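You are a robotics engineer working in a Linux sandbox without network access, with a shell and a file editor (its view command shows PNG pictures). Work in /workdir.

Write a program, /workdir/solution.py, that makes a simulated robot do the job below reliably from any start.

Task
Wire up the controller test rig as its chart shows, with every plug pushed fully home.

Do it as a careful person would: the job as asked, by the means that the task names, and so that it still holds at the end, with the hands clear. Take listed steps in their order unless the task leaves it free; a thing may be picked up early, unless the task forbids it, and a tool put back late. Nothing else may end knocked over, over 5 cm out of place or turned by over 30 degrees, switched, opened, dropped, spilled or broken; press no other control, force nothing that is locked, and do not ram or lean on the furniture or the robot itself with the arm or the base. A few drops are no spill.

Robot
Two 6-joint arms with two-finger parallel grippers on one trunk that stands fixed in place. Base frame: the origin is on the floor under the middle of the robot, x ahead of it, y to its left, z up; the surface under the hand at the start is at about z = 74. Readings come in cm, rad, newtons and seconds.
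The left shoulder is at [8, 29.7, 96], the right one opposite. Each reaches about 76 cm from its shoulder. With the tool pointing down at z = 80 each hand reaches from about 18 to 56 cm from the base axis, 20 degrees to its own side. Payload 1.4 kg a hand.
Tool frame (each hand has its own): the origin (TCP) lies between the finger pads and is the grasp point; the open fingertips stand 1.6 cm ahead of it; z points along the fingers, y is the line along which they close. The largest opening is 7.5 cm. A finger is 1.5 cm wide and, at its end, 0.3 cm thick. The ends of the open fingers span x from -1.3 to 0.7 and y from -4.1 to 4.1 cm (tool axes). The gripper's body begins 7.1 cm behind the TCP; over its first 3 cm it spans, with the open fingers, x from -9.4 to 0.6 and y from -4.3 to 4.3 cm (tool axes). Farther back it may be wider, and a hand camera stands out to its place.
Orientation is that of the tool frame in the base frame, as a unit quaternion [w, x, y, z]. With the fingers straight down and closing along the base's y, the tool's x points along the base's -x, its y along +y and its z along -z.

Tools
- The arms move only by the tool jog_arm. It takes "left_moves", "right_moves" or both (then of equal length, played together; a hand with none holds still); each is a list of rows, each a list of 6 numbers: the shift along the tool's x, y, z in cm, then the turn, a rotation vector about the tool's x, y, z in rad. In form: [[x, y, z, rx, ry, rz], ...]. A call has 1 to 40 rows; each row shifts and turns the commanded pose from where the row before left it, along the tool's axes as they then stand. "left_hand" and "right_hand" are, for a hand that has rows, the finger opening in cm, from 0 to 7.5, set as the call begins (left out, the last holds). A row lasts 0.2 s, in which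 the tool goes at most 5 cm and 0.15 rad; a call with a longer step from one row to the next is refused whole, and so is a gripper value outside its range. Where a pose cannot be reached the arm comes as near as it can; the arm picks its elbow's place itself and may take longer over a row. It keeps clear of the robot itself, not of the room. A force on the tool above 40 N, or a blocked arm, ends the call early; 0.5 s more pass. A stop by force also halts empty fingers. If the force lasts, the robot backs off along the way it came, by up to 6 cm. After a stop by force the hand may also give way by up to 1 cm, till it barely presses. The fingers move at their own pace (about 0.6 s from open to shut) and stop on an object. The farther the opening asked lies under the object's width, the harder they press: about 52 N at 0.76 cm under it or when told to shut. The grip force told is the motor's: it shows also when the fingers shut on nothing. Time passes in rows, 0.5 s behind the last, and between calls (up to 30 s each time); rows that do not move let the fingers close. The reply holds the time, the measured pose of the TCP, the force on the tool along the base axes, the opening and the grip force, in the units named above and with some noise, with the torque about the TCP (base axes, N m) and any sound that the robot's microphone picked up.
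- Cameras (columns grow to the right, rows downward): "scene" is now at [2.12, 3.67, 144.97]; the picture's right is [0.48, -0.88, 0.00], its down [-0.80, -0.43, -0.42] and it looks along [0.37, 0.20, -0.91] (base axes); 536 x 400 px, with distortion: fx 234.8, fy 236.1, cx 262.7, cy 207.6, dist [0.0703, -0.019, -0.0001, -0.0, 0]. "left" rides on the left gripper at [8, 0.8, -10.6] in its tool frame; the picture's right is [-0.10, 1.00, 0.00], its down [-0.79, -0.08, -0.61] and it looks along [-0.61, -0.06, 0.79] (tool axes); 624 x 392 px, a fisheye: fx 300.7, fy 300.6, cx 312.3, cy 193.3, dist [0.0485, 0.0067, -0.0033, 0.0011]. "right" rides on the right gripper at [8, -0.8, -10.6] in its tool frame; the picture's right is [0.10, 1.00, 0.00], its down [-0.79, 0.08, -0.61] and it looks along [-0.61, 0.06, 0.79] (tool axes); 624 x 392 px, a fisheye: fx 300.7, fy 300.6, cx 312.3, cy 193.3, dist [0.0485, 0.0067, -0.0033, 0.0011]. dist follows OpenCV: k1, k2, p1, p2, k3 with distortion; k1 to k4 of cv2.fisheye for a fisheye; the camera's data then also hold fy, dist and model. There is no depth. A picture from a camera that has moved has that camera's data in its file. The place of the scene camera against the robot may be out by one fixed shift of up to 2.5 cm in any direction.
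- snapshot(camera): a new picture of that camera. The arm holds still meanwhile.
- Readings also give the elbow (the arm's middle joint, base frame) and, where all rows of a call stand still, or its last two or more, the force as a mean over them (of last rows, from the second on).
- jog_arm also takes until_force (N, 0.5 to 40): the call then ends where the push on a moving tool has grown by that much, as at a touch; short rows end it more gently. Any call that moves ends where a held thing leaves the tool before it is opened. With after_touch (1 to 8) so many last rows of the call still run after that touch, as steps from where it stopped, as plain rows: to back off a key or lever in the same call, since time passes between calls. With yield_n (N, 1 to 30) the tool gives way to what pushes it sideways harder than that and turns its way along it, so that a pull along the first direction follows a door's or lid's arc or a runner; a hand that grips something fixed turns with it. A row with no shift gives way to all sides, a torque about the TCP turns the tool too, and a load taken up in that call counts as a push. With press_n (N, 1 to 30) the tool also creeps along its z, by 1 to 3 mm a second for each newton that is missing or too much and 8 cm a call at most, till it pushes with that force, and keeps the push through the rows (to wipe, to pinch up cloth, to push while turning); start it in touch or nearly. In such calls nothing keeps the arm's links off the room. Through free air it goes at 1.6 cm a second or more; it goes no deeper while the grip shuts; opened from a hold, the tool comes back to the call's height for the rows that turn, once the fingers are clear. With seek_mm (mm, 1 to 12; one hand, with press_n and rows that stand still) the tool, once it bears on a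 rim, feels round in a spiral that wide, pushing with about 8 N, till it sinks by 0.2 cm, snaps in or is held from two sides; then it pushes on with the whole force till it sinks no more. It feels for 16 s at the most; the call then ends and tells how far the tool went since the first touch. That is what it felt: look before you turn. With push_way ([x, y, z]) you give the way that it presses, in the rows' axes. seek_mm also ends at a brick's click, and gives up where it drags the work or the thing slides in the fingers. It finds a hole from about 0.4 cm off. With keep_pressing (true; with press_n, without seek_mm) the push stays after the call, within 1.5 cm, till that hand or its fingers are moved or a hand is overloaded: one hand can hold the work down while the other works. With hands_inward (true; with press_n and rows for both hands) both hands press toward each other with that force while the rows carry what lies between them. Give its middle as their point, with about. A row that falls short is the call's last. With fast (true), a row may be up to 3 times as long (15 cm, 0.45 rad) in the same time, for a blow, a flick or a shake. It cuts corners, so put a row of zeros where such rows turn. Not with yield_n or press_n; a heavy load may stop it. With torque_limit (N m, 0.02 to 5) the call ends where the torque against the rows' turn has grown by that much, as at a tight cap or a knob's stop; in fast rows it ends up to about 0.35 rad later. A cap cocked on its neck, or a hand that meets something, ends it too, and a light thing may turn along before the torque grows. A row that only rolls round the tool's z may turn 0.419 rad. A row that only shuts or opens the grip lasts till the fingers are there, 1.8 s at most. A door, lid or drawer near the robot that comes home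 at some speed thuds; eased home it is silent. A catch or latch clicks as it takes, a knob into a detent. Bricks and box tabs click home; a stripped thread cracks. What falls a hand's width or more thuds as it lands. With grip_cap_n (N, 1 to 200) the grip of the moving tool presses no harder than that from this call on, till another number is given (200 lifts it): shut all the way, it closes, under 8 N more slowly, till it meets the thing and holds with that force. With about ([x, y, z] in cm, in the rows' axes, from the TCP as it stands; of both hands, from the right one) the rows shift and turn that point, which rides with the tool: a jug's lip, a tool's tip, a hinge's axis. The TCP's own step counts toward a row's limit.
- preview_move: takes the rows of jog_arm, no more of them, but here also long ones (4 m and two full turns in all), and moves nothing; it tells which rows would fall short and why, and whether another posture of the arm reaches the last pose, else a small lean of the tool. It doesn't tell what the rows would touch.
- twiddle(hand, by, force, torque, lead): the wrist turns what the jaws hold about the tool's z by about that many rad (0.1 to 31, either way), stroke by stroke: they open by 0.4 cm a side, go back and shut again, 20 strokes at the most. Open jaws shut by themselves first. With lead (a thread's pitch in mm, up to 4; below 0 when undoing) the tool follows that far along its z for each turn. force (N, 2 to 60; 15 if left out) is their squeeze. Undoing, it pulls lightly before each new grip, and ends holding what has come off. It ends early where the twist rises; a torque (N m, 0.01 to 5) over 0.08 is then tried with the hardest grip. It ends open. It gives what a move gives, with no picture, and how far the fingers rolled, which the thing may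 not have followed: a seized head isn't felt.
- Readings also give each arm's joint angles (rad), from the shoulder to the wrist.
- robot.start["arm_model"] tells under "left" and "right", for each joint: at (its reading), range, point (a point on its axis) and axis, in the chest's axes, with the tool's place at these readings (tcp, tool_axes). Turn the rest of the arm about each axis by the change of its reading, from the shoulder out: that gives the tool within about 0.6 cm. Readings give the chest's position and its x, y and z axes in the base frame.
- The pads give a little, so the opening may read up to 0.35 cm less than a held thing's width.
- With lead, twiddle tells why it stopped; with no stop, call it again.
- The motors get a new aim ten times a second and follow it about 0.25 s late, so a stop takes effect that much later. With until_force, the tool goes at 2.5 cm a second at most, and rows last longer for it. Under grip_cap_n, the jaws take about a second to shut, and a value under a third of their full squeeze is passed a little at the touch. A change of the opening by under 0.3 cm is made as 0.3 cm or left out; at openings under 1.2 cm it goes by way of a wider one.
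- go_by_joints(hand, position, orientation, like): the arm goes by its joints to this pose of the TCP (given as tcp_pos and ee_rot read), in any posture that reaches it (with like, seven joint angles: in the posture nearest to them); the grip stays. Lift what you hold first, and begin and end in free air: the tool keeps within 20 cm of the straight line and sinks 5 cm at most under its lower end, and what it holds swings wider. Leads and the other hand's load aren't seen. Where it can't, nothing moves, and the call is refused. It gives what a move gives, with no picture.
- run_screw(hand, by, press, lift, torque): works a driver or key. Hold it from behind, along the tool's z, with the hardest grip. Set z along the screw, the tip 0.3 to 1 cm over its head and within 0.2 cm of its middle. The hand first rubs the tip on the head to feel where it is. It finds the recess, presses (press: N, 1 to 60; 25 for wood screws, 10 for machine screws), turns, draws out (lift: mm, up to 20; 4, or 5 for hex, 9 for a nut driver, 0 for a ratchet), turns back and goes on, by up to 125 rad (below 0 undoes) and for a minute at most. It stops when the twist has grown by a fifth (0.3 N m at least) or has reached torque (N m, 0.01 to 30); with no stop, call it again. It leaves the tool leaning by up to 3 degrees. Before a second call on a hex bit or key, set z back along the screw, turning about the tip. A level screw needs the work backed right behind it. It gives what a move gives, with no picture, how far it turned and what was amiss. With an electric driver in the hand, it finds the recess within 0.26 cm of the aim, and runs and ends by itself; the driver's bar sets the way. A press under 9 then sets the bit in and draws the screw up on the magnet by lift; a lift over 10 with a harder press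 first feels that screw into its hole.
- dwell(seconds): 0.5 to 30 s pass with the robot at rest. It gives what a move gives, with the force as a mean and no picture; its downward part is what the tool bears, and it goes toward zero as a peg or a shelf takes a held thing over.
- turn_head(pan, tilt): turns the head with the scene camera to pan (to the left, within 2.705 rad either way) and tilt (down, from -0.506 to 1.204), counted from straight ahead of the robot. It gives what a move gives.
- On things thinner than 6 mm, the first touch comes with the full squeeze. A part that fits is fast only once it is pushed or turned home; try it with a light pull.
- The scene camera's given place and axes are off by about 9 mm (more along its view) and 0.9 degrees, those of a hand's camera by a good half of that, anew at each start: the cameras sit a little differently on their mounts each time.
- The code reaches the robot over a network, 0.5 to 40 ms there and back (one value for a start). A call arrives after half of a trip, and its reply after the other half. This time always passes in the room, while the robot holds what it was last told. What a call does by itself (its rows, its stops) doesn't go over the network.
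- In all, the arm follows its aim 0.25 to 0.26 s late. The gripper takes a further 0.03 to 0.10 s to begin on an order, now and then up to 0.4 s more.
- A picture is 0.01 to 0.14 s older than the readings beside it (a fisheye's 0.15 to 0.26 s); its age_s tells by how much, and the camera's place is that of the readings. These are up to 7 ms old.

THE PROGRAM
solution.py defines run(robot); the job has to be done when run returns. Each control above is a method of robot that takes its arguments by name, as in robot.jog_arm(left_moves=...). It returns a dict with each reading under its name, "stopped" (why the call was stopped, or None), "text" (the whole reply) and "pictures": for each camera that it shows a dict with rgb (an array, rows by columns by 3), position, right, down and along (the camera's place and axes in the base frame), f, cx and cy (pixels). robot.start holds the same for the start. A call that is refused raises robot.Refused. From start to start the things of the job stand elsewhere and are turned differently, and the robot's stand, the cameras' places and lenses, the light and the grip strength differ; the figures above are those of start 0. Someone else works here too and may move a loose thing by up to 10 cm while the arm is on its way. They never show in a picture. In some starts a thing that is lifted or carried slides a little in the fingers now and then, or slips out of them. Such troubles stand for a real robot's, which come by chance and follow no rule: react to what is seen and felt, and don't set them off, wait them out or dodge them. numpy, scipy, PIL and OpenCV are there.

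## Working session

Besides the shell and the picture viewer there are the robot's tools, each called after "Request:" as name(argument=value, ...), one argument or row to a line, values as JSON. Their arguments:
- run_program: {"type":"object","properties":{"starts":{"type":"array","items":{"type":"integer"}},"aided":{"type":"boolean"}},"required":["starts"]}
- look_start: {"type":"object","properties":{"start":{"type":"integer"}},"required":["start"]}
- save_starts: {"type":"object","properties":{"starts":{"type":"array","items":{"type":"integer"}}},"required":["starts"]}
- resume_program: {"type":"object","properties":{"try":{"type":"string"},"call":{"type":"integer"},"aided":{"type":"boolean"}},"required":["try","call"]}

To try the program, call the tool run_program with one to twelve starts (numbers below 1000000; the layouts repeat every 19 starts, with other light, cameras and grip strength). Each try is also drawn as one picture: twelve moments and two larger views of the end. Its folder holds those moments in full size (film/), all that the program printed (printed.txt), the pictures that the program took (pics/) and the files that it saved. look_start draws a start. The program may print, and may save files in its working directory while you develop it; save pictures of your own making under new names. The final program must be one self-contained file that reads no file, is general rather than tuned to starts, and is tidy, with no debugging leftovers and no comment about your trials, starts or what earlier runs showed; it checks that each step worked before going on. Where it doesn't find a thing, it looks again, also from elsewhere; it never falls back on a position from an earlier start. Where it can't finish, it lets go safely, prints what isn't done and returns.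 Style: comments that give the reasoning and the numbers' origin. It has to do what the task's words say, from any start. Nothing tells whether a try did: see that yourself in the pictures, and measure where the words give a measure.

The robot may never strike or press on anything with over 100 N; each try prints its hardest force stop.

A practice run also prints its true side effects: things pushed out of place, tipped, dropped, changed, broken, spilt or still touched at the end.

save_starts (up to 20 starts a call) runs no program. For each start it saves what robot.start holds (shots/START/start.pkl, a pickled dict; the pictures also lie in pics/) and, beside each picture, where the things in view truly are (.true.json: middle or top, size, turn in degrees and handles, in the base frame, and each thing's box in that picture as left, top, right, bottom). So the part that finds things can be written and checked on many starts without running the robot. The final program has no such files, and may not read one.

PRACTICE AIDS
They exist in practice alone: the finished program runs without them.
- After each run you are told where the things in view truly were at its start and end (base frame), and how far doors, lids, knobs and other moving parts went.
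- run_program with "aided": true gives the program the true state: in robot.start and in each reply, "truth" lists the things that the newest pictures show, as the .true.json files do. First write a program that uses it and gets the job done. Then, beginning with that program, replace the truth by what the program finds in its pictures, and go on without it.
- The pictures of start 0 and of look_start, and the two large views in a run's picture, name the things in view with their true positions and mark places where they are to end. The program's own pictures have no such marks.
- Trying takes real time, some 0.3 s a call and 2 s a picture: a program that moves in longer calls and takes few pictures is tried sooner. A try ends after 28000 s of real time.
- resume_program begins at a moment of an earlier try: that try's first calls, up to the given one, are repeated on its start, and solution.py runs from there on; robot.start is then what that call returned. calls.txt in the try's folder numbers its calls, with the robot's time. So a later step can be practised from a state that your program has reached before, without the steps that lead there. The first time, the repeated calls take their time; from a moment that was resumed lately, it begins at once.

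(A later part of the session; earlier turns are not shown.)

```bash
cd /workdir && cat src/p2_shape.py src/p2b_chart.py
```

```text
# ---------------------------------------------------------------- outlines

def section(x, width, height, radius):
    """Points round a rounded rectangle that stands across the x axis."""
    quarter = np.arange(24) // 6
    angle = (quarter + np.arange(24) % 6 / 5) * np.pi / 2
    y = np.where(quarter % 3 == 0, 1, -1) * (width / 2 - radius) + radius * np.cos(angle)
    z = np.where(quarter < 2, 1, -1) * (height / 2 - radius) + radius * np.sin(angle)
    return np.stack([np.full(24, x), y, z], axis=1)


def cone(x0, radius0, x1, radius1):
    return np.vstack([section(x, 2 * r, 2 * r, r) for x, r in ((x0, radius0), (x1, radius1))])


class Kind:
    """A kind of plug. Its frame: x along it, the origin on the shoulder behind the metal tip."""

    def __init__(self, colour, width, height, length, tip, relief=1.02):
        self.colour, self.width, self.height, self.length, self.tip = colour, width, height, length, tip
        radius = width / 2 if width == height else .23
        body = np.vstack([section(x, width, height, radius) for x in (0, -length)])
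        end = -length - relief
        # Body and strain relief are measured; the cord hides the relief's end.
        self.parts = [body, cone(-length, .41, end, .27)]
        self.covers = [cone(end + .1, .3, end - 1, .3)]

    def fit(self, picture, prior, slack, reaches, solids=()):
        """Fit this plug's outline; only edges with none of its colour beyond them count."""
        ground = np.clip(1.25 - 4 * cv2.blur(picture.leads[self.colour], (2, 2)), 0, 1)
        return fit_outline(picture, picture.tint(self.colour), ground,
                           (self.parts, self.covers, solids), prior, slack, reaches)


KINDS = {"audio": Kind("green", 1.05, 1.05, 2.7, 1.5, relief=1.22),
         "slim": Kind("yellow", 1.35, 1.0, 2.75, .7), "wide": Kind("yellow", 1.66, 1.11, 2.76, 1.0),
         "barrel": Kind("red", 1.17, 1.17, 2.7, 1.1), "video": Kind("blue", 2.07, 1.22, 2.76, 1.0)}


def outline(picture, where, parts, covers, solids=()):
    """Points along the silhouette of convex parts: on the thing, in the picture, and their normals.

    Points are left out where a cover lies before or behind them, or a solid before them.
    """
    hulls = []
    for vertices in parts + covers:
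        uv = picture.pixels(place(where, vertices))
        order = cv2.convexHull(uv.astype(np.float32), returnPoints=False)[:, 0]
        along = np.roll(uv[order], -1, 0) - uv[order]
        length = np.linalg.norm(along, axis=1) + 1e-9
        hulls.append((vertices[order], uv[order], along[:, ::-1] * [1, -1] / length[:, None], length))
    found = []
    for k, (vertices, uv, normals, length) in enumerate(hulls[:len(parts)]):
        run = np.r_[0, np.cumsum(length)]
        marks = np.arange(.5, run[-1], max(1.0, run[-1] / 120))
        edge = np.searchsorted(run, marks) - 1
        share = ((marks - run[edge]) / length[edge])[:, None]
        points = vertices[edge] * (1 - share) + np.roll(vertices, -1, 0)[edge] * share
        at = picture.pixels(place(where, points))
        free = picture.holds(at, 4)
        for _, corners, sides, _ in hulls[:k] + hulls[k + 1:]:
            free &= (((at + normals[edge])[:, None] - corners) * sides).sum(2).max(1) > 1.5
        rays = np.linspace(place(where, points), picture.pose[:3, 3], 80)[1:25]
        for solid in solids:
            faces = ConvexHull(solid).equations
            free &= (rays @ faces[:, :3].T + faces[:, 3]).max(2).min(0) > 0
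        found.append((points[free], at[free], normals[edge][free]))
    return [np.concatenate(column) for column in zip(*found)]


def find_edges(field, ground, at, normals, reach):
    """How far along each normal the field drops most toward the ground, and by how much."""
    offsets = np.arange(-reach - 3, reach + 3.01, .25)
    uv = at[:, None] + normals[:, None] * offsets[:, None]
    profile, beyond = (map_coordinates(image, [uv[..., 1], uv[..., 0]], order=1, mode="nearest")
                       for image in (field, ground))
    slope = -gaussian_filter1d(profile, 3.2, axis=1, order=1, mode="nearest")
    peaks = (slope[:, 12:-12] > slope[:, 11:-13]) & (slope[:, 12:-12] >= slope[:, 13:-11])
    drops = (profile[:, 3:-21] - profile[:, 21:-3]) * beyond[:, 24:] * peaks
    row, i = np.arange(len(at)), drops.argmax(1) + 12
    fine = np.clip(summit(slope[row, i - 1], slope[row, i], slope[row, i + 1]), -1, 1)
    return offsets[i] + .25 * fine, drops.max(1)


def fit_outline(picture, field, ground, shape, prior, slack, reaches):
    """Move a shape from prior till its silhouette lies on the edges of the field.

    slack says how far (cm, rad; in the shape's own axes) prior may be out: six
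    numbers, or a matrix whose columns are such steps. Returns the pose and the
    share of the silhouette that has an edge within 0.8 px.
    """
    basis = np.diag(slack) if np.ndim(slack) == 1 else slack
    state, share = np.zeros(6), 0.0

    def moved(x):
        step = basis @ x
        return prior @ pose(step[:3], turn(step[3:]))

    for reach in reaches:
        points, at, normals = outline(picture, moved(state), *shape)
        if len(points) < 15:
            return prior, 0.0
        offset, drop = find_edges(field, ground, at, normals, reach)
        good = drop > max(.09 * picture.level, .15 * np.percentile(drop, 80))
        if good.sum() < 10:
            return prior, 0.0

        def misses(x):
            return (((picture.pixels(place(moved(x), points)) - at) * normals).sum(1) - offset)[good]

        for _ in range(3):
            miss = misses(state)
            slopes = np.stack([(misses(state + 1e-3 * e) - miss) / 1e-3 for e in np.eye(6)], axis=1)
            # Neighbouring edge points share their errors, so each counts as if 1 px unsure.
            weight = 1 / (1 + (miss / (.08 * reach ** 2 + .25)) ** 2)
            normal = slopes.T @ (slopes * weight[:, None]) + np.eye(6)
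            state = state - np.linalg.solve(normal, slopes.T @ (weight * miss) + state)
        share = (abs(misses(state)) < .8).sum() / len(points)
    return moved(state), share


# The corner of the fingertips that is lowest when the hand leans forward (tool frame).
CORNER = np.array([.55, 0, 1.6])


def finger_parts(opening):
    """The last 2.6 cm of both wedge-shaped fingers in the tool frame, and their roots."""
    def level(side, z, near, far, thick_near, thick_far):
        return [(x, side * (opening / 2 + y), z)
                for x, y in ((near, 0), (far, 0), (near, thick_near), (far, thick_far))]

    tips = [level(s, 1.6, .55, -.58, .28, .28) + level(s, -1, .55, -2.66, .74, .6) for s in (1, -1)]
    roots = [level(s, -.9, .7, -2.66, .85, .7) + level(s, -4, .7, -6, 3, 3) for s in (1, -1)]
    return list(np.array(tips)), list(np.array(roots))


def find_mount(pictures, mount, opening):
    """Where the camera really sits on the hand, from the open fingertips in its pictures.

    The fingers stay put from picture to picture, so in the brightest of all they
    stand dark against a light ground. Returns the mount and how well it fits.
    """
    picture = copy.copy(pictures[0])
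    picture.pose = mount
    dark = -np.max([p.rgb.max(2) for p in pictures], axis=0)
    fingers = finger_parts(opening)
    points, _, normals = outline(picture, pose(), *fingers)
    shifts = np.mgrid[-1.6:1.7:.16, -1.3:1.4:.16, -1.6:1.7:.32].reshape(3, -1).T
    at = picture.pixels(points[::3] + shifts[:, None])
    soft = cv2.GaussianBlur(dark, (0, 0), 1.5)
    inner, outer = (map_coordinates(soft, (at + side * normals[::3]).T[::-1], order=1, mode="nearest")
                    for side in (-3, 3))
    start = shifts[np.clip(inner - outer, -60, 60).sum(0).argmax()]
    tool, share = fit_outline(picture, dark, np.ones_like(dark), fingers, pose(start),
                              [1, 1, 1, .005, .005, .005], (8, 5, 3, 2, 1.5))
    return inverse(tool) @ mount, share


# ---------------------------------------------------------------- plugs on the mat

TOP_RES = 8         # px per cm of the view from above
TOP_X, TOP_Y = np.meshgrid(-np.arange(34 * TOP_RES) / TOP_RES,
                           40 - np.arange(80 * TOP_RES) / TOP_RES, indexing="ij")
ABOVE = np.stack([TOP_X, TOP_Y, np.full(TOP_X.shape, MAT + .5)], axis=-1)


def plug_stencil(kind, yaw):
    """Weights that add up to 1 on a plug with its cord and clear mat around it."""
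    ahead, left = -np.mgrid[-4 * TOP_RES:4 * TOP_RES + 1, -4 * TOP_RES:4 * TOP_RES + 1] / TOP_RES
    along = ahead * np.cos(yaw) + left * np.sin(yaw)
    across = abs(left * np.cos(yaw) - ahead * np.sin(yaw))
    body = (abs(along) < 1.3) & (across < kind.width / 2 - .05)
    cord = (along < -1.6) & (along > -3.2) & (across < .2)
    sides = (abs(along) < 1.3) & (abs(across - kind.width / 2 - .6) < .3)
    ahead = (abs(along - 2.4) < .6) & (across < kind.width / 2)
    behind = (abs(along + 2.6) < .6) & (abs(across - .85) < .3)
    return sum(weight * area / area.sum() for weight, area in
               ((.8, body), (.2, cord), (-.35, sides), (-.25, ahead), (-.2, behind))).astype(np.float32)


def fit_lying(picture, kind, guess, reaches):
    """Fit a plug that lies on the mat; its height and tilt have little freedom."""
    prior = pose([*guess[:2, 3], MAT + kind.height / 2], heading(yaw_of(guess)))
    return kind.fit(picture, prior, [.7, .7, .02, .01, .015, .3], reaches)


def find_plugs(picture, colour):
    """The plugs of one colour on the mat, as (fit, name of kind, pose), best first."""
    shown = picture.sample(picture.leads[colour], ABOVE)
    names = [name for name, kind in KINDS.items() if kind.colour == colour]
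    yaws = np.radians(np.arange(-180, 180, 12))
    scores = np.array([cv2.filter2D(shown, -1, plug_stencil(KINDS[names[0]], yaw),
                                    borderType=cv2.BORDER_CONSTANT) for yaw in yaws])
    best = scores.max(0)
    found = []
    for _ in range(5):
        v, u = np.unravel_index(best.argmax(), best.shape)
        if best[v, u] < .5:
            break
        middle, yaw = ABOVE[v, u], yaws[scores[:, v, u].argmax()]
        best[np.linalg.norm(ABOVE - middle, axis=-1) < 1.6] = 0
        fits = []
        for name in names:
            for way in (yaw, yaw + np.pi):
                guess = pose(middle, heading(way)) @ pose([1.35, 0, 0])
                where, share = fit_lying(picture, KINDS[name], guess, (5, 3, 2, 1.5))
                # A stiff cord seldom lets a plug face away from the rig.
                fits.append((share - .1 * (way != yaw) - .15 * (where[0, 0] < -.3), name, where))
        found.append(max(fits, key=lambda fit: fit[0]))
    plugs = []
    for fit in sorted(found, key=lambda fit: -fit[0]):
        # A strain relief can pass for a small plug that faces backward, inside the real one.
        if fit[0] > .45 and all(axis_gap(fit[2], other[2]) > .8 for other in plugs):
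            plugs.append(fit)
    return plugs


def axis_gap(first, second):
    """The least distance between two plugs' axes, from shoulder to strain relief."""
    axis = np.linspace([0, 0, 0], [-3.7, 0, 0], 12)
    return np.linalg.norm(place(first, axis)[:, None] - place(second, axis), axis=2).min()


def fit_plugged(picture, kind, socket):
    """Fit a plug that sits in a socket, at whatever depth it shows best."""
    fits = [kind.fit(picture, pose([x, SOCKETS[socket][0], 0]), [.4, .06, .02, .01, .01, .04], (4, 3, 2, 1.5))
            for x in (0, -.5, -1)]
    return max(fits, key=lambda fit: fit[1])


def fit_near(picture, kind, where, slack, opening, reaches):
    """Fit a plug near or between the fingers, at the distance that a view from above gave.

    One camera can't tell a shift along its line of sight. A leant hand's camera grazes
    the mat, so 1 mm of error in its height would make 3 mm in distance; the plug's
    height is left free instead. slack is for: sideways, upward, roll, pitch, yaw.
    """
    rise = np.cross(place(inverse(where), picture.pose[:3, 3]), [0, 1, 0]) * [.3, 0, 1]
    basis = np.diag([0, *slack])
    basis[:3, 2] = slack[1] * rise / np.linalg.norm(rise)
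    fingers = [place(picture.tool, part) for part in finger_parts(opening)[0]]
    return kind.fit(picture, where, basis, reaches, fingers)


# ---------------------------------------------------------------- the chart
# It hangs on the wall behind the rig. Each row has a line in a lead's colour between two
# dark boxes. The lower word in a box is printed like the label over the socket that it names.

# The kind of plug that each socket's mouth is shaped for.
TAKES = {"HEADSET": "audio", "DATA": "slim", "AUDIO": "audio", "PAD 1": "wide", "PAD 2": "wide",
         "POWER": "barrel", "VIDEO": "video", "12 V": "barrel", "IN": "video"}
WALL_Y, WALL_Z = np.meshgrid(np.arange(35, -30, -.1), np.arange(48, 2, -.1))
BACK_WALL = np.stack([np.full_like(WALL_Y, 25), WALL_Y, WALL_Z], axis=-1)


def label(picture, socket):
    """The label over a socket as light ink on a dark ground, cut to its outline."""
    patch = picture.sample(picture.grey, PLANE[window((SOCKETS[socket][0], 1.82, 4.4, 1.3))])
    ink = abs(patch - np.median(patch[[0, -1]]))
    left, top, width, height = cv2.boundingRect(cv2.dilate((ink >= .45 * ink.max()).astype(np.uint8), np.ones((3, 5))))
    return ink[top:top + height, left:left + width]


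def chart_row(picture, colour):
    """The boxes at both ends of the longest thin line of a colour, each at a range of sizes."""
    shown = (picture.sample(picture.leads[colour], BACK_WALL) > .5).astype(np.uint8)
    _, _, boxes, middles = cv2.connectedComponentsWithStats(shown)
    lines = [(width, *middle) for (_, _, width, height, _), middle in zip(boxes, middles)
             if width > max(60, 6 * height)]
    if not lines:
        return []
    length, u, v = max(lines)
    grey = picture.sample(picture.grey, BACK_WALL)
    # In lengths of the line, a box is 0.8 wide and its lower word lies 0.07 under the line.
    patches = [cv2.getRectSubPix(grey, (length, length // 3), (u + side * .9 * length, v + .07 * length))
               for side in (-1, 1)]
    return [[cv2.resize(patch, None, fx=size / length, fy=size / length) for size in np.geomspace(92, 175, 40)]
            for patch in patches]


def likeness(box, ink):
    """How well a label shows in a box. Its worst quarter counts, since two may differ by one digit only."""
    part = ink.shape[1] // 4
    return max(np.min([cv2.matchTemplate(patch[:, k * part:(k - 3) * part or None], ink[:, k * part:(k + 1) * part],
                                         cv2.TM_CCOEFF_NORMED) for k in range(4)], axis=0).max() for patch in box)


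def read_chart(chart, front):
    """The kind of plug for each socket that the chart names; None if a row can't be read beyond doubt.

    A lead can only join sockets that its two plugs fit. Where that leaves a choice, its row decides.
    """
    wiring = {}
    for colour in COLOURS:
        kinds = {name for name, kind in KINDS.items() if kind.colour == colour}
        pairs = [pair for pair in itertools.combinations(TAKES, 2) if {TAKES[socket] for socket in pair} == kinds]
        if len(pairs) > 1:
            boxes = chart_row(chart, colour)
            if not boxes:
                return None
            scores = [max(likeness(left, label(front, a)) + likeness(right, label(front, b))
                          for left, right in (boxes, boxes[::-1])) for a, b in pairs]
            log(None, 'chart', colour, pairs, np.round(scores, 3))  #DBG
            # The right words correlate by about 0.9 each, and a wrong digit costs 0.15 to 0.3.
            second, best = np.argsort(scores)[-2:]
            if scores[best] < max(1.4, scores[second] + .08):
                return None
            pairs = [pairs[best]]
        wiring.update((socket, TAKES[socket]) for socket in pairs[0])
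    return wiring
```

```bash
cd /workdir && cat src/p3_arm.py src/p4_room.py
```

```text
# ---------------------------------------------------------------- the arms

STILL = np.zeros(6)
WALL = 35.3         # the wall beside the dock (rig frame), less 0.4 cm of air


class Chain:
    """An arm's six joints, from the model that the robot gives."""

    JOINTS = [0, 1, 3, 4, 5, 6]     # the third entry is no joint on this arm

    def __init__(self, start, side):
        model = start["arm_model"][side]
        self.at, self.point, self.axis, self.range = (
            np.array(model[key])[self.JOINTS] for key in ("at", "point", "axis", "range"))
        self.chest = pose(start["chest position"], np.array(start["chest axes"]).T)
        self.tool = pose(model["tcp"], Rotation.from_matrix(np.array(model["tool_axes"]).T).as_matrix())

    def joints(self, angles):
        """The tool's pose, a point on each joint's axis and these axes, in the base frame."""
        link, points, axes = self.chest, [], []
        for spin, point, axis in zip(turn(self.axis * (angles - self.at)[:, None]), self.point, self.axis):
            points.append(place(link, point))
            axes.append(link[:3, :3] @ axis)
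            link = link @ pose(point - spin @ point, spin)
        return link @ self.tool, np.array(points), np.array(axes)

    def forward(self, angles):
        """The tool's pose, and its step for a turn of each joint."""
        tool, points, axes = self.joints(angles)
        return tool, np.hstack([np.cross(axes, tool[:3, 3] - points), axes]).T

    def solve(self, goal, angles):
        for _ in range(15):
            tool, slopes = self.forward(angles)
            step = np.linalg.lstsq(slopes, difference(goal, tool), 1e-4)[0]
            angles = angles + np.clip(step, -.4, .4)
            if abs(step).max() < 1e-3:
                break
        return angles

    def allows(self, goal, angles):
        """Whether these angles put the tool at the goal, and are 0.06 rad within their ranges."""
        return (abs(difference(goal, self.forward(angles)[0])).max() < .01
                and np.all(abs(angles - self.range.mean(1)) < np.ptp(self.range, axis=1) / 2 - .06))

    def wrist(self, angles):
        """The middles of the wrist's two motors, which stand out beside the hand when it is turned."""
        _, points, axes = self.joints(angles)
        return np.array([points[3], points[4] + 4 * axes[4] * np.sign(axes[4] @ (points[4] - points[5]))])


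class Trouble(Exception):
    """A step did not work; the job looks at the bench again and goes on from what it sees."""


class Arm:
    """One arm. Its goals are true poses of the tool in the rig frame.

    The motors' readings are out by millimetres and degrees, mostly by a fixed offset
    in each joint. Every picture that shows the rig refines these offsets; what they
    leave unexplained, about 1.5 mm, is taken from the last picture. The tool also
    comes to rest beside its command; that lag is learnt and added to each goal.
    """

    # N cm/rad, from the lag of each joint against its torque. The wrist is 25 times softer.
    STIFFNESS = np.array([400, 400, 400, 15, 15, 15]) * 100.0
    SCATTER = np.diag(np.repeat([.2, .007], 3) ** 2)    # of a located pose about the offsets' one

    def __init__(self, robot, side):
        self.robot, self.side = robot, side
        self.sign = 1 if side == "left" else -1
        self.reply = robot.start
        self.chain = Chain(robot.start, side)
        self.command = self.read()
        self.first_picture = Picture(robot.start["pictures"][side])
        self.mount = self.given_mount = inverse(self.read()) @ self.first_picture.read
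        self.frame = pose()         # base frame to rig frame
        self.offsets = np.zeros(12)     # of the six joints, then of the frame
        self.doubt = np.diag(np.repeat([.02, .08, 2, .01], 3) ** 2)
        self.residue = self.lag = STILL
        self.sounds = ""
        self.mat = (110, 110, 110)

    def reading(self, name):
        return np.array(self.reply[f"{self.side}_{name}"])

    def read(self):
        w, x, y, z = self.reading("ee_rot")
        return pose(self.reading("tcp_pos"), Rotation.from_quat([x, y, z, w]).as_matrix())

    def angles(self):
        return self.reading("joint angles")[Chain.JOINTS]

    def slopes(self, read):
        """The step from a read pose to the true one for each of the offsets."""
        return np.hstack([self.chain.forward(self.chain.solve(read, self.angles()))[1], np.eye(6)])

    def error(self, read):
        return self.slopes(read) @ self.offsets + self.residue

    def learn(self, picture):
        """Take in a located picture, as a Kalman filter does."""
        read = picture.read @ inverse(self.given_mount)
        seen, slopes = difference(picture.pose @ inverse(self.mount), self.frame @ read), self.slopes(read)
        if picture.marks >= 8:
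            gain = self.doubt @ slopes.T @ inverse(slopes @ self.doubt @ slopes.T + self.SCATTER)
            self.offsets = self.offsets + gain @ (seen - slopes @ self.offsets)
            self.doubt = self.doubt - gain @ slopes @ self.doubt
        self.residue = seen - slopes @ self.offsets

    def tool(self):
        return nudged(self.frame @ self.read(), self.error(self.read()))

    def aim(self, goal):
        """The command (base frame) that brings the tool to a goal."""
        read = true = inverse(self.frame) @ goal
        for _ in range(3):
            read = nudged(true, -self.error(read))
        return nudged(read, self.lag)

    def loaded(self, goal, force, point):
        """The command that holds the tool at a goal while it exerts a force at a point (tool frame).

        A command that merely lies ahead of the tool would bend the soft wrist and
        turn the push downward, so each joint is led by its own share of the load.
        """
        angles = self.chain.solve(self.aim(goal), self.angles())
        torques = self.chain.forward(angles)[1].T @ np.r_[force, np.cross(goal[:3, :3] @ point, force)]
        return self.chain.forward(angles + torques / self.STIFFNESS)[0]

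    def rows(self, commands, pace):
        """Rows that lead from the present command through the given ones, pace cm at most each."""
        rows = []
        for start, end in zip([self.command] + commands, commands):
            step = difference(end, start)
            count = int(max(np.linalg.norm(step[:3]) / pace, np.linalg.norm(step[3:]) / .14)) + 1
            for k in range(count):
                axes = nudged(start, step * k / count)[:3, :3]
                rows.append(np.r_[step[:3] @ axes, step[3:] @ axes] / count)
        return rows

    def jog(self, rows, opening=None, **options):
        """Run rows and keep track of the commanded pose; returns why they were stopped."""
        if len(rows) > 40:
            return self.jog(rows[:40], opening, **options) or self.jog(rows[40:], **options)
        options[self.side + "_moves"] = [row.tolist() for row in rows]
        if opening is not None:
            options[self.side + "_hand"] = float(opening)
        self.reply = self.robot.jog_arm(**options)
        self.sounds += str(self.reply.get("heard", ""))
        command = functools.reduce(np.matmul, [pose(row[:3], turn(row[3:])) for row in rows], self.command)
        stopped = self.reply["stopped"] or ("out of reach" if "out of reach" in self.reply["text"] else None)
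        # A call that ends early makes the measured pose the commanded one.
        self.command = self.read() if stopped else command
        log(self, 'jog', len(rows), opening, stopped)  #DBG
        return stopped

    def send(self, commands, pace=4.0, rest=2, **options):
        """Go through commands; the rows of rest let the arm stop before a picture is taken."""
        return self.jog(self.rows(commands, pace) + [STILL] * rest, **options)

    def settling(self, goal, point):
        """Commands that rock the tool less and less about a point of it (tool frame), and end at the goal.

        This works every joint loose from its friction, so the tool comes to rest within
        0.6 mm of its aim; without it, small corrections do nothing and then overshoot.
        """
        command = self.aim(goal)
        centre = place(command, point)
        spins = [turn([0, angle, angle]) for angle in np.repeat([.04, -.028, .018, -.01, .004], 2)]
        return [pose(centre - spin @ centre, spin) @ command for spin in spins] + [command]

    def move(self, *goals, about=None, **options):
        """Go through goals in free air; with about, settle that point exactly on the last."""
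        commands = [self.aim(goal) for goal in goals] + ([] if about is None else self.settling(goals[-1], about))
        stopped = self.send(commands, **options)
        miss = difference(self.command, self.read())
        if stopped or np.linalg.norm(miss[:3]) > 2.5:
            log(self, 'MISS', D(miss), D(self.lag), self.tool()[:3, 3], self.angles())  #DBG
            self.command = self.read()
            raise Trouble(f"the {self.side} arm did not get where it was sent")
        # Friction makes each single lag a millimetre or two unsure, so it is averaged.
        self.lag = self.lag + .6 * (miss - self.lag)

    def allows(self, goal):
        """Whether the joints reach this pose, with the wrist's motors (3 cm in radius) off the wall."""
        command = self.aim(goal)
        angles = self.chain.solve(command, self.angles())
        wrist = place(goal @ inverse(command), self.chain.wrist(angles))
        return self.chain.allows(command, angles) and wrist[:, 1].max() + 3 < WALL

    def perch(self, x, y, lean):
        """A pose high over the mat. The wrist's pitch runs out up there, so it may lie lower and nearer."""
        goals = [pose([x - .3 * k, y + self.sign * k, 20 - .45 * k], hand_axes(lean + .5 * k)) for k in range(16)]
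        return next(filter(self.allows, goals), goals[-1])

    def grip(self, opening):
        self.jog([STILL] * 3, opening)
        return float(self.reading("finger_gap"))

    def reaches(self, *goals):
        """Whether the arm can go through these goals without meeting its limits or the robot."""
        rows = self.rows([self.aim(goal) for goal in goals], 8.0)
        if len(rows) > 40:
            return False
        reply = self.robot.preview_move(**{self.side + "_moves": [row.tolist() for row in rows]})
        log(self, 'preview', reply["text"][:200])  #DBG
        return "fall short" not in reply["text"]

    def snapshot(self):
        reply = self.robot.snapshot(camera=self.side)
        self.sounds += str(reply.get("heard", ""))
        return Picture(reply["pictures"][self.side], self.mat)

    def look(self):
        """A picture, placed in the rig frame by the landmarks if enough of them show."""
        picture = self.snapshot()
        read = picture.read @ inverse(self.given_mount)
        guess = nudged(self.frame @ read, self.error(read)) @ self.mount
        picture.pose = guess.copy()
        slopes = self.slopes(read)
        slack = np.sqrt(np.diag(slopes @ self.doubt @ slopes.T + 3 * self.SCATTER)).reshape(2, 3).max(1)
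        picture.marks = locate(picture, slack)
        # Three or four landmarks may be mistaken ones; they count if they bear the guess out.
        surprise = abs(difference(picture.pose, guess)) / np.repeat(slack, 3)
        log(self, 'look', picture.marks, D(difference(picture.pose @ inverse(self.mount), guess @ inverse(self.mount))), slack * [10, 57])  #DBG
        if picture.marks >= 5 or (picture.marks >= 3 and surprise.max() < 2.5):
            self.learn(picture)
        else:
            picture.pose = guess
        picture.tool = picture.pose @ inverse(self.mount)
        return picture

    def find_rig(self, places):
        """Look for the rig from these places (base frame), then learn how the camera sits."""
        pictures = [self.first_picture]
        for position, lean in places:
            self.send([pose(position, hand_axes(lean))], rest=3, opening=7.5)
            pictures.append(self.snapshot())
            pictures[-1].marks = search_front(pictures[-1])
            if pictures[-1].marks >= 10:
                break
        else:
            return False
        picture = pictures[-1]
        self.frame = pose(picture.pose[:3, 3] - picture.read[:3, 3])
        # Over the light mat the dark fingers show best.
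        for x, lean in ((-17, 3), (-14, -8)):
            self.move(self.perch(x, 16 * self.sign, lean))
            pictures.append(self.snapshot())
        above = self.tool() @ self.mount
        seen = picture.holds(picture.pixels(ABOVE, above))
        self.mat = np.median(pictures[-1].sample(pictures[-1].rgb, ABOVE, above)[seen], axis=0) + 1
        mount, share = find_mount(pictures, self.mount, float(self.reading("finger_gap")))
        log(self, 'mount', share, D(difference(mount, self.mount)), self.frame[:3, 3], self.mat)  #DBG
        if share < .5:
            return False
        self.mount = mount
        self.learn(picture)
        return True


# ---------------------------------------------------------------- room for the hand

LOOKING = 3.0       # the fingers' opening while the hands look at the bench
SUPPLY = np.array([(x, y, z) for x in (0, 10) for y in FRONTS[2][:2] for z in (MAT, FRONTS[2][2])])


def hand_points(opening):
    """Points on the hand's outside in the tool frame: fingers, rail, camera and motor."""
    half = opening / 2
    far_edge = np.array([(-.58, half + .3, 1.6), (-2.66, half + .7, -1), (-4, half + 1, -2.2),
                         (-6.5, half + 1.6, -3.8), (-9.4, half + 2.7, -5.5), (-9.4, 4.3, -9.5)])
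    points = np.vstack([np.linspace(far_edge[:-1], far_edge[1:], 6).reshape(-1, 3),
                        [(.55, half + .3, 1.6), (.6, half + 2.7, -6.5), (.6, 4.3, -9.5),
                         (10.2, 2.3, -12.5), (8.7, 2.3, -14), (-11.5, 3, -15)]])
    return np.vstack([points, points * [1, -1, 1]])


def hand_fits(tool, opening):
    """Whether the hand keeps off the wall, the fronts, the pad on the dock and the monitor."""
    x, y, z = place(tool, hand_points(opening)).T
    hits = (y > WALL) | ((x > 1) & (y > 12) & (z < 7.5)) | ((x > 2) & (y < -20) & (z < 15))
    for left, right, top, _ in FRONTS:
        hits |= (x > -.1) & (y < left + .3) & (y > right - .3) & (z < top + .2)
    return not hits.any()


class Plug:
    """A plug as it was last seen, with the pictures that both hands took of the bench then."""

    def __init__(self, name, where, pictures, socket=None):
        self.name, self.kind, self.pose, self.pictures = name, KINDS[name], where, pictures
        self.socket = socket        # the socket that it hangs in, if it isn't on the mat
        self.goal = socket          # the socket that it is to go into
        self.nearest = min(pictures, key=lambda picture: abs(picture.pose[1, 3] - where[1, 3]))

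    def at(self, back):
        return place(self.pose, [-back, 0, 0])

    def lies_on(self):
        """The colours of the cords that its own crosses on top: in the picture it cuts them in two."""
        pieces = {colour: cv2.connectedComponents((shown > .5).astype(np.uint8))[1]
                  for colour, shown in self.nearest.leads.items()}
        own = pieces[self.kind.colour]
        body = fill_hulls(self.nearest, [place(self.pose, self.kind.parts[0])]) > 0
        piece = np.bincount(own[body & (own > 0)], minlength=1).argmax()
        rim = cv2.dilate(((own == piece) & (own > 0)).astype(np.uint8), np.ones((9, 9))) > 0
        return {colour for colour in COLOURS if (np.bincount(pieces[colour][rim])[1:] > 5).sum() > 1}


class Grip:
    """A way to take a plug: the hand's lean (degrees), and how far behind the shoulder
    the fingers' lowest corner comes down. The hand may be tilted to the right (degrees),
    away from the wall; a reversed hand faces the plug's cord."""

    def __init__(self, kind, lean, back, tilt=0, reverse=False):
        self.lean, self.back, self.tilt, self.reverse = lean, back, tilt, reverse
        self.width = kind.width
        self.room = 0.0             # free width (cm) beside the plug, where the fingers go
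        self.straddles = False      # whether another cord would run between the fingers
        self.shed = 0.0             # how far to draw the plug back from under a cord on its nose

    def measure(self, plug, cords):
        """Note what lies in this grip's way; cords are points in the plug's level frame."""
        underside = plug.pose[2, 3] - plug.kind.height / 2
        along, across, height = (cords[cords[:, 2] > underside - .3] - [0, 0, underside]).T
        across = abs(across) - self.width / 2
        # A finger is 1.13 cm wide at its end, and widens at 39 degrees and thickens at 10 from there.
        ahead = (along + self.back) * (-1 if self.reverse else 1)
        rear, front = np.maximum(0, np.tan(np.radians([self.lean, 39 - self.lean])))
        beside = (ahead > -.3 - rear * height) & (ahead < 1.3 + front * height)
        self.room = (across - .2 * height)[beside].min(initial=3.0)
        self.straddles = bool((across[beside] < .1).any())
        nose = along[(across < .1) & (along > -self.back) & (along < plug.kind.tip + .6)]
        self.shed = plug.kind.tip + 1 - nose.min() if len(nose) else 0.0

    def axes(self, yaw):
        return turn([np.radians(self.tilt), 0, 0]) @ hand_axes(self.lean, yaw + np.pi * self.reverse)

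    def opening(self):
        # Each finger needs its 0.3 cm of thickness and some air out of the room beside the plug.
        return self.width + 2 * np.clip(.55 * (self.room - .2), .3, .8)

    def tool(self, plug, above=0.0):
        axes = self.axes(yaw_of(plug.pose))
        corner = plug.at(self.back) + [0, 0, above - plug.kind.height / 2]
        tool = pose(corner - axes @ CORNER, axes)
        # Leant backward, the fingers' other corner is the lower one; tilted, one finger is lower.
        tool[2, 3] += 1.13 * max(0, axes[2, 0]) + abs(axes[2, 1]) * self.opening() / 2
        return tool

    def carried(self, plug, where):
        """The tool's pose, no longer tilted, when it has brought the plug to this pose."""
        return where @ inverse(plug.pose) @ Grip(plug.kind, self.lean, self.back, 0, self.reverse).tool(plug)


def fill_hulls(picture, solids):
    """A mask of the pixels that these convex solids (rig frame) cover, and 2 px round them."""
    mask = np.zeros(picture.grey.shape, np.uint8)
    for solid in solids:
        cv2.fillConvexPoly(mask, cv2.convexHull(picture.pixels(solid).round().astype(np.int32)), 1)
    return cv2.dilate(mask, np.ones((5, 5)))


def cords_near(plug):
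    """Points of the other plugs and cords round a plug, in its level frame.

    Plugged cords hang up to 3 cm over the mat, so one picture would misplace them.
    A point counts where both hands' cameras show the same colour, or can't see it.
    """
    kind = plug.kind
    grid = np.stack(np.meshgrid(np.arange(-8.5, 3, .1), np.arange(-4, 4.05, .1), np.arange(MAT + .2, .3, .35)), -1)
    grid = grid.reshape(len(grid), -1, 3)
    points = place(pose([*plug.pose[:2, 3], 0], heading(yaw_of(plug.pose))), grid)
    own = [place(plug.pose, part) for part in kind.parts + [cone(-kind.length, .3, -8.5, .5)]]
    low = grid[..., 2] < plug.pose[2, 3] + kind.height / 2
    shown, blind = [], []
    for picture in plug.pictures:
        uv = picture.pixels(points).astype(np.float32)
        hand = [place(picture.tool, part) for parts in finger_parts(LOOKING) for part in parts]
        masks = [picture.leads[colour] for colour in COLOURS]
        masks += [fill_hulls(picture, solids) for solids in (own, hand, [SUPPLY])]
        *colours, on_plug, on_hand, on_supply = (cv2.remap(mask, uv, None, cv2.INTER_LINEAR) > .4 for mask in masks)
        colours[COLOURS.index(kind.colour)] &= ~on_plug & (abs(grid[..., 1]) > kind.width / 2 + .6)
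        colours[COLOURS.index("blue")] &= ~on_supply
        shown.append(colours)
        blind.append([on_plug & low & (picture is not plug.nearest) | on_hand | on_supply | ~picture.holds(uv)])
    shown, blind = np.array(shown), np.array(blind)
    taken = ((shown | blind).all(0) & shown.any(0)).any(0)
    # Nothing else can be inside the plug or under it.
    taken &= (abs(grid[..., 1]) > kind.width / 2) | (abs(grid[..., 0] + 2) > 2) | ~low
    return grid[taken & (points[..., 0] < -.3)]
```

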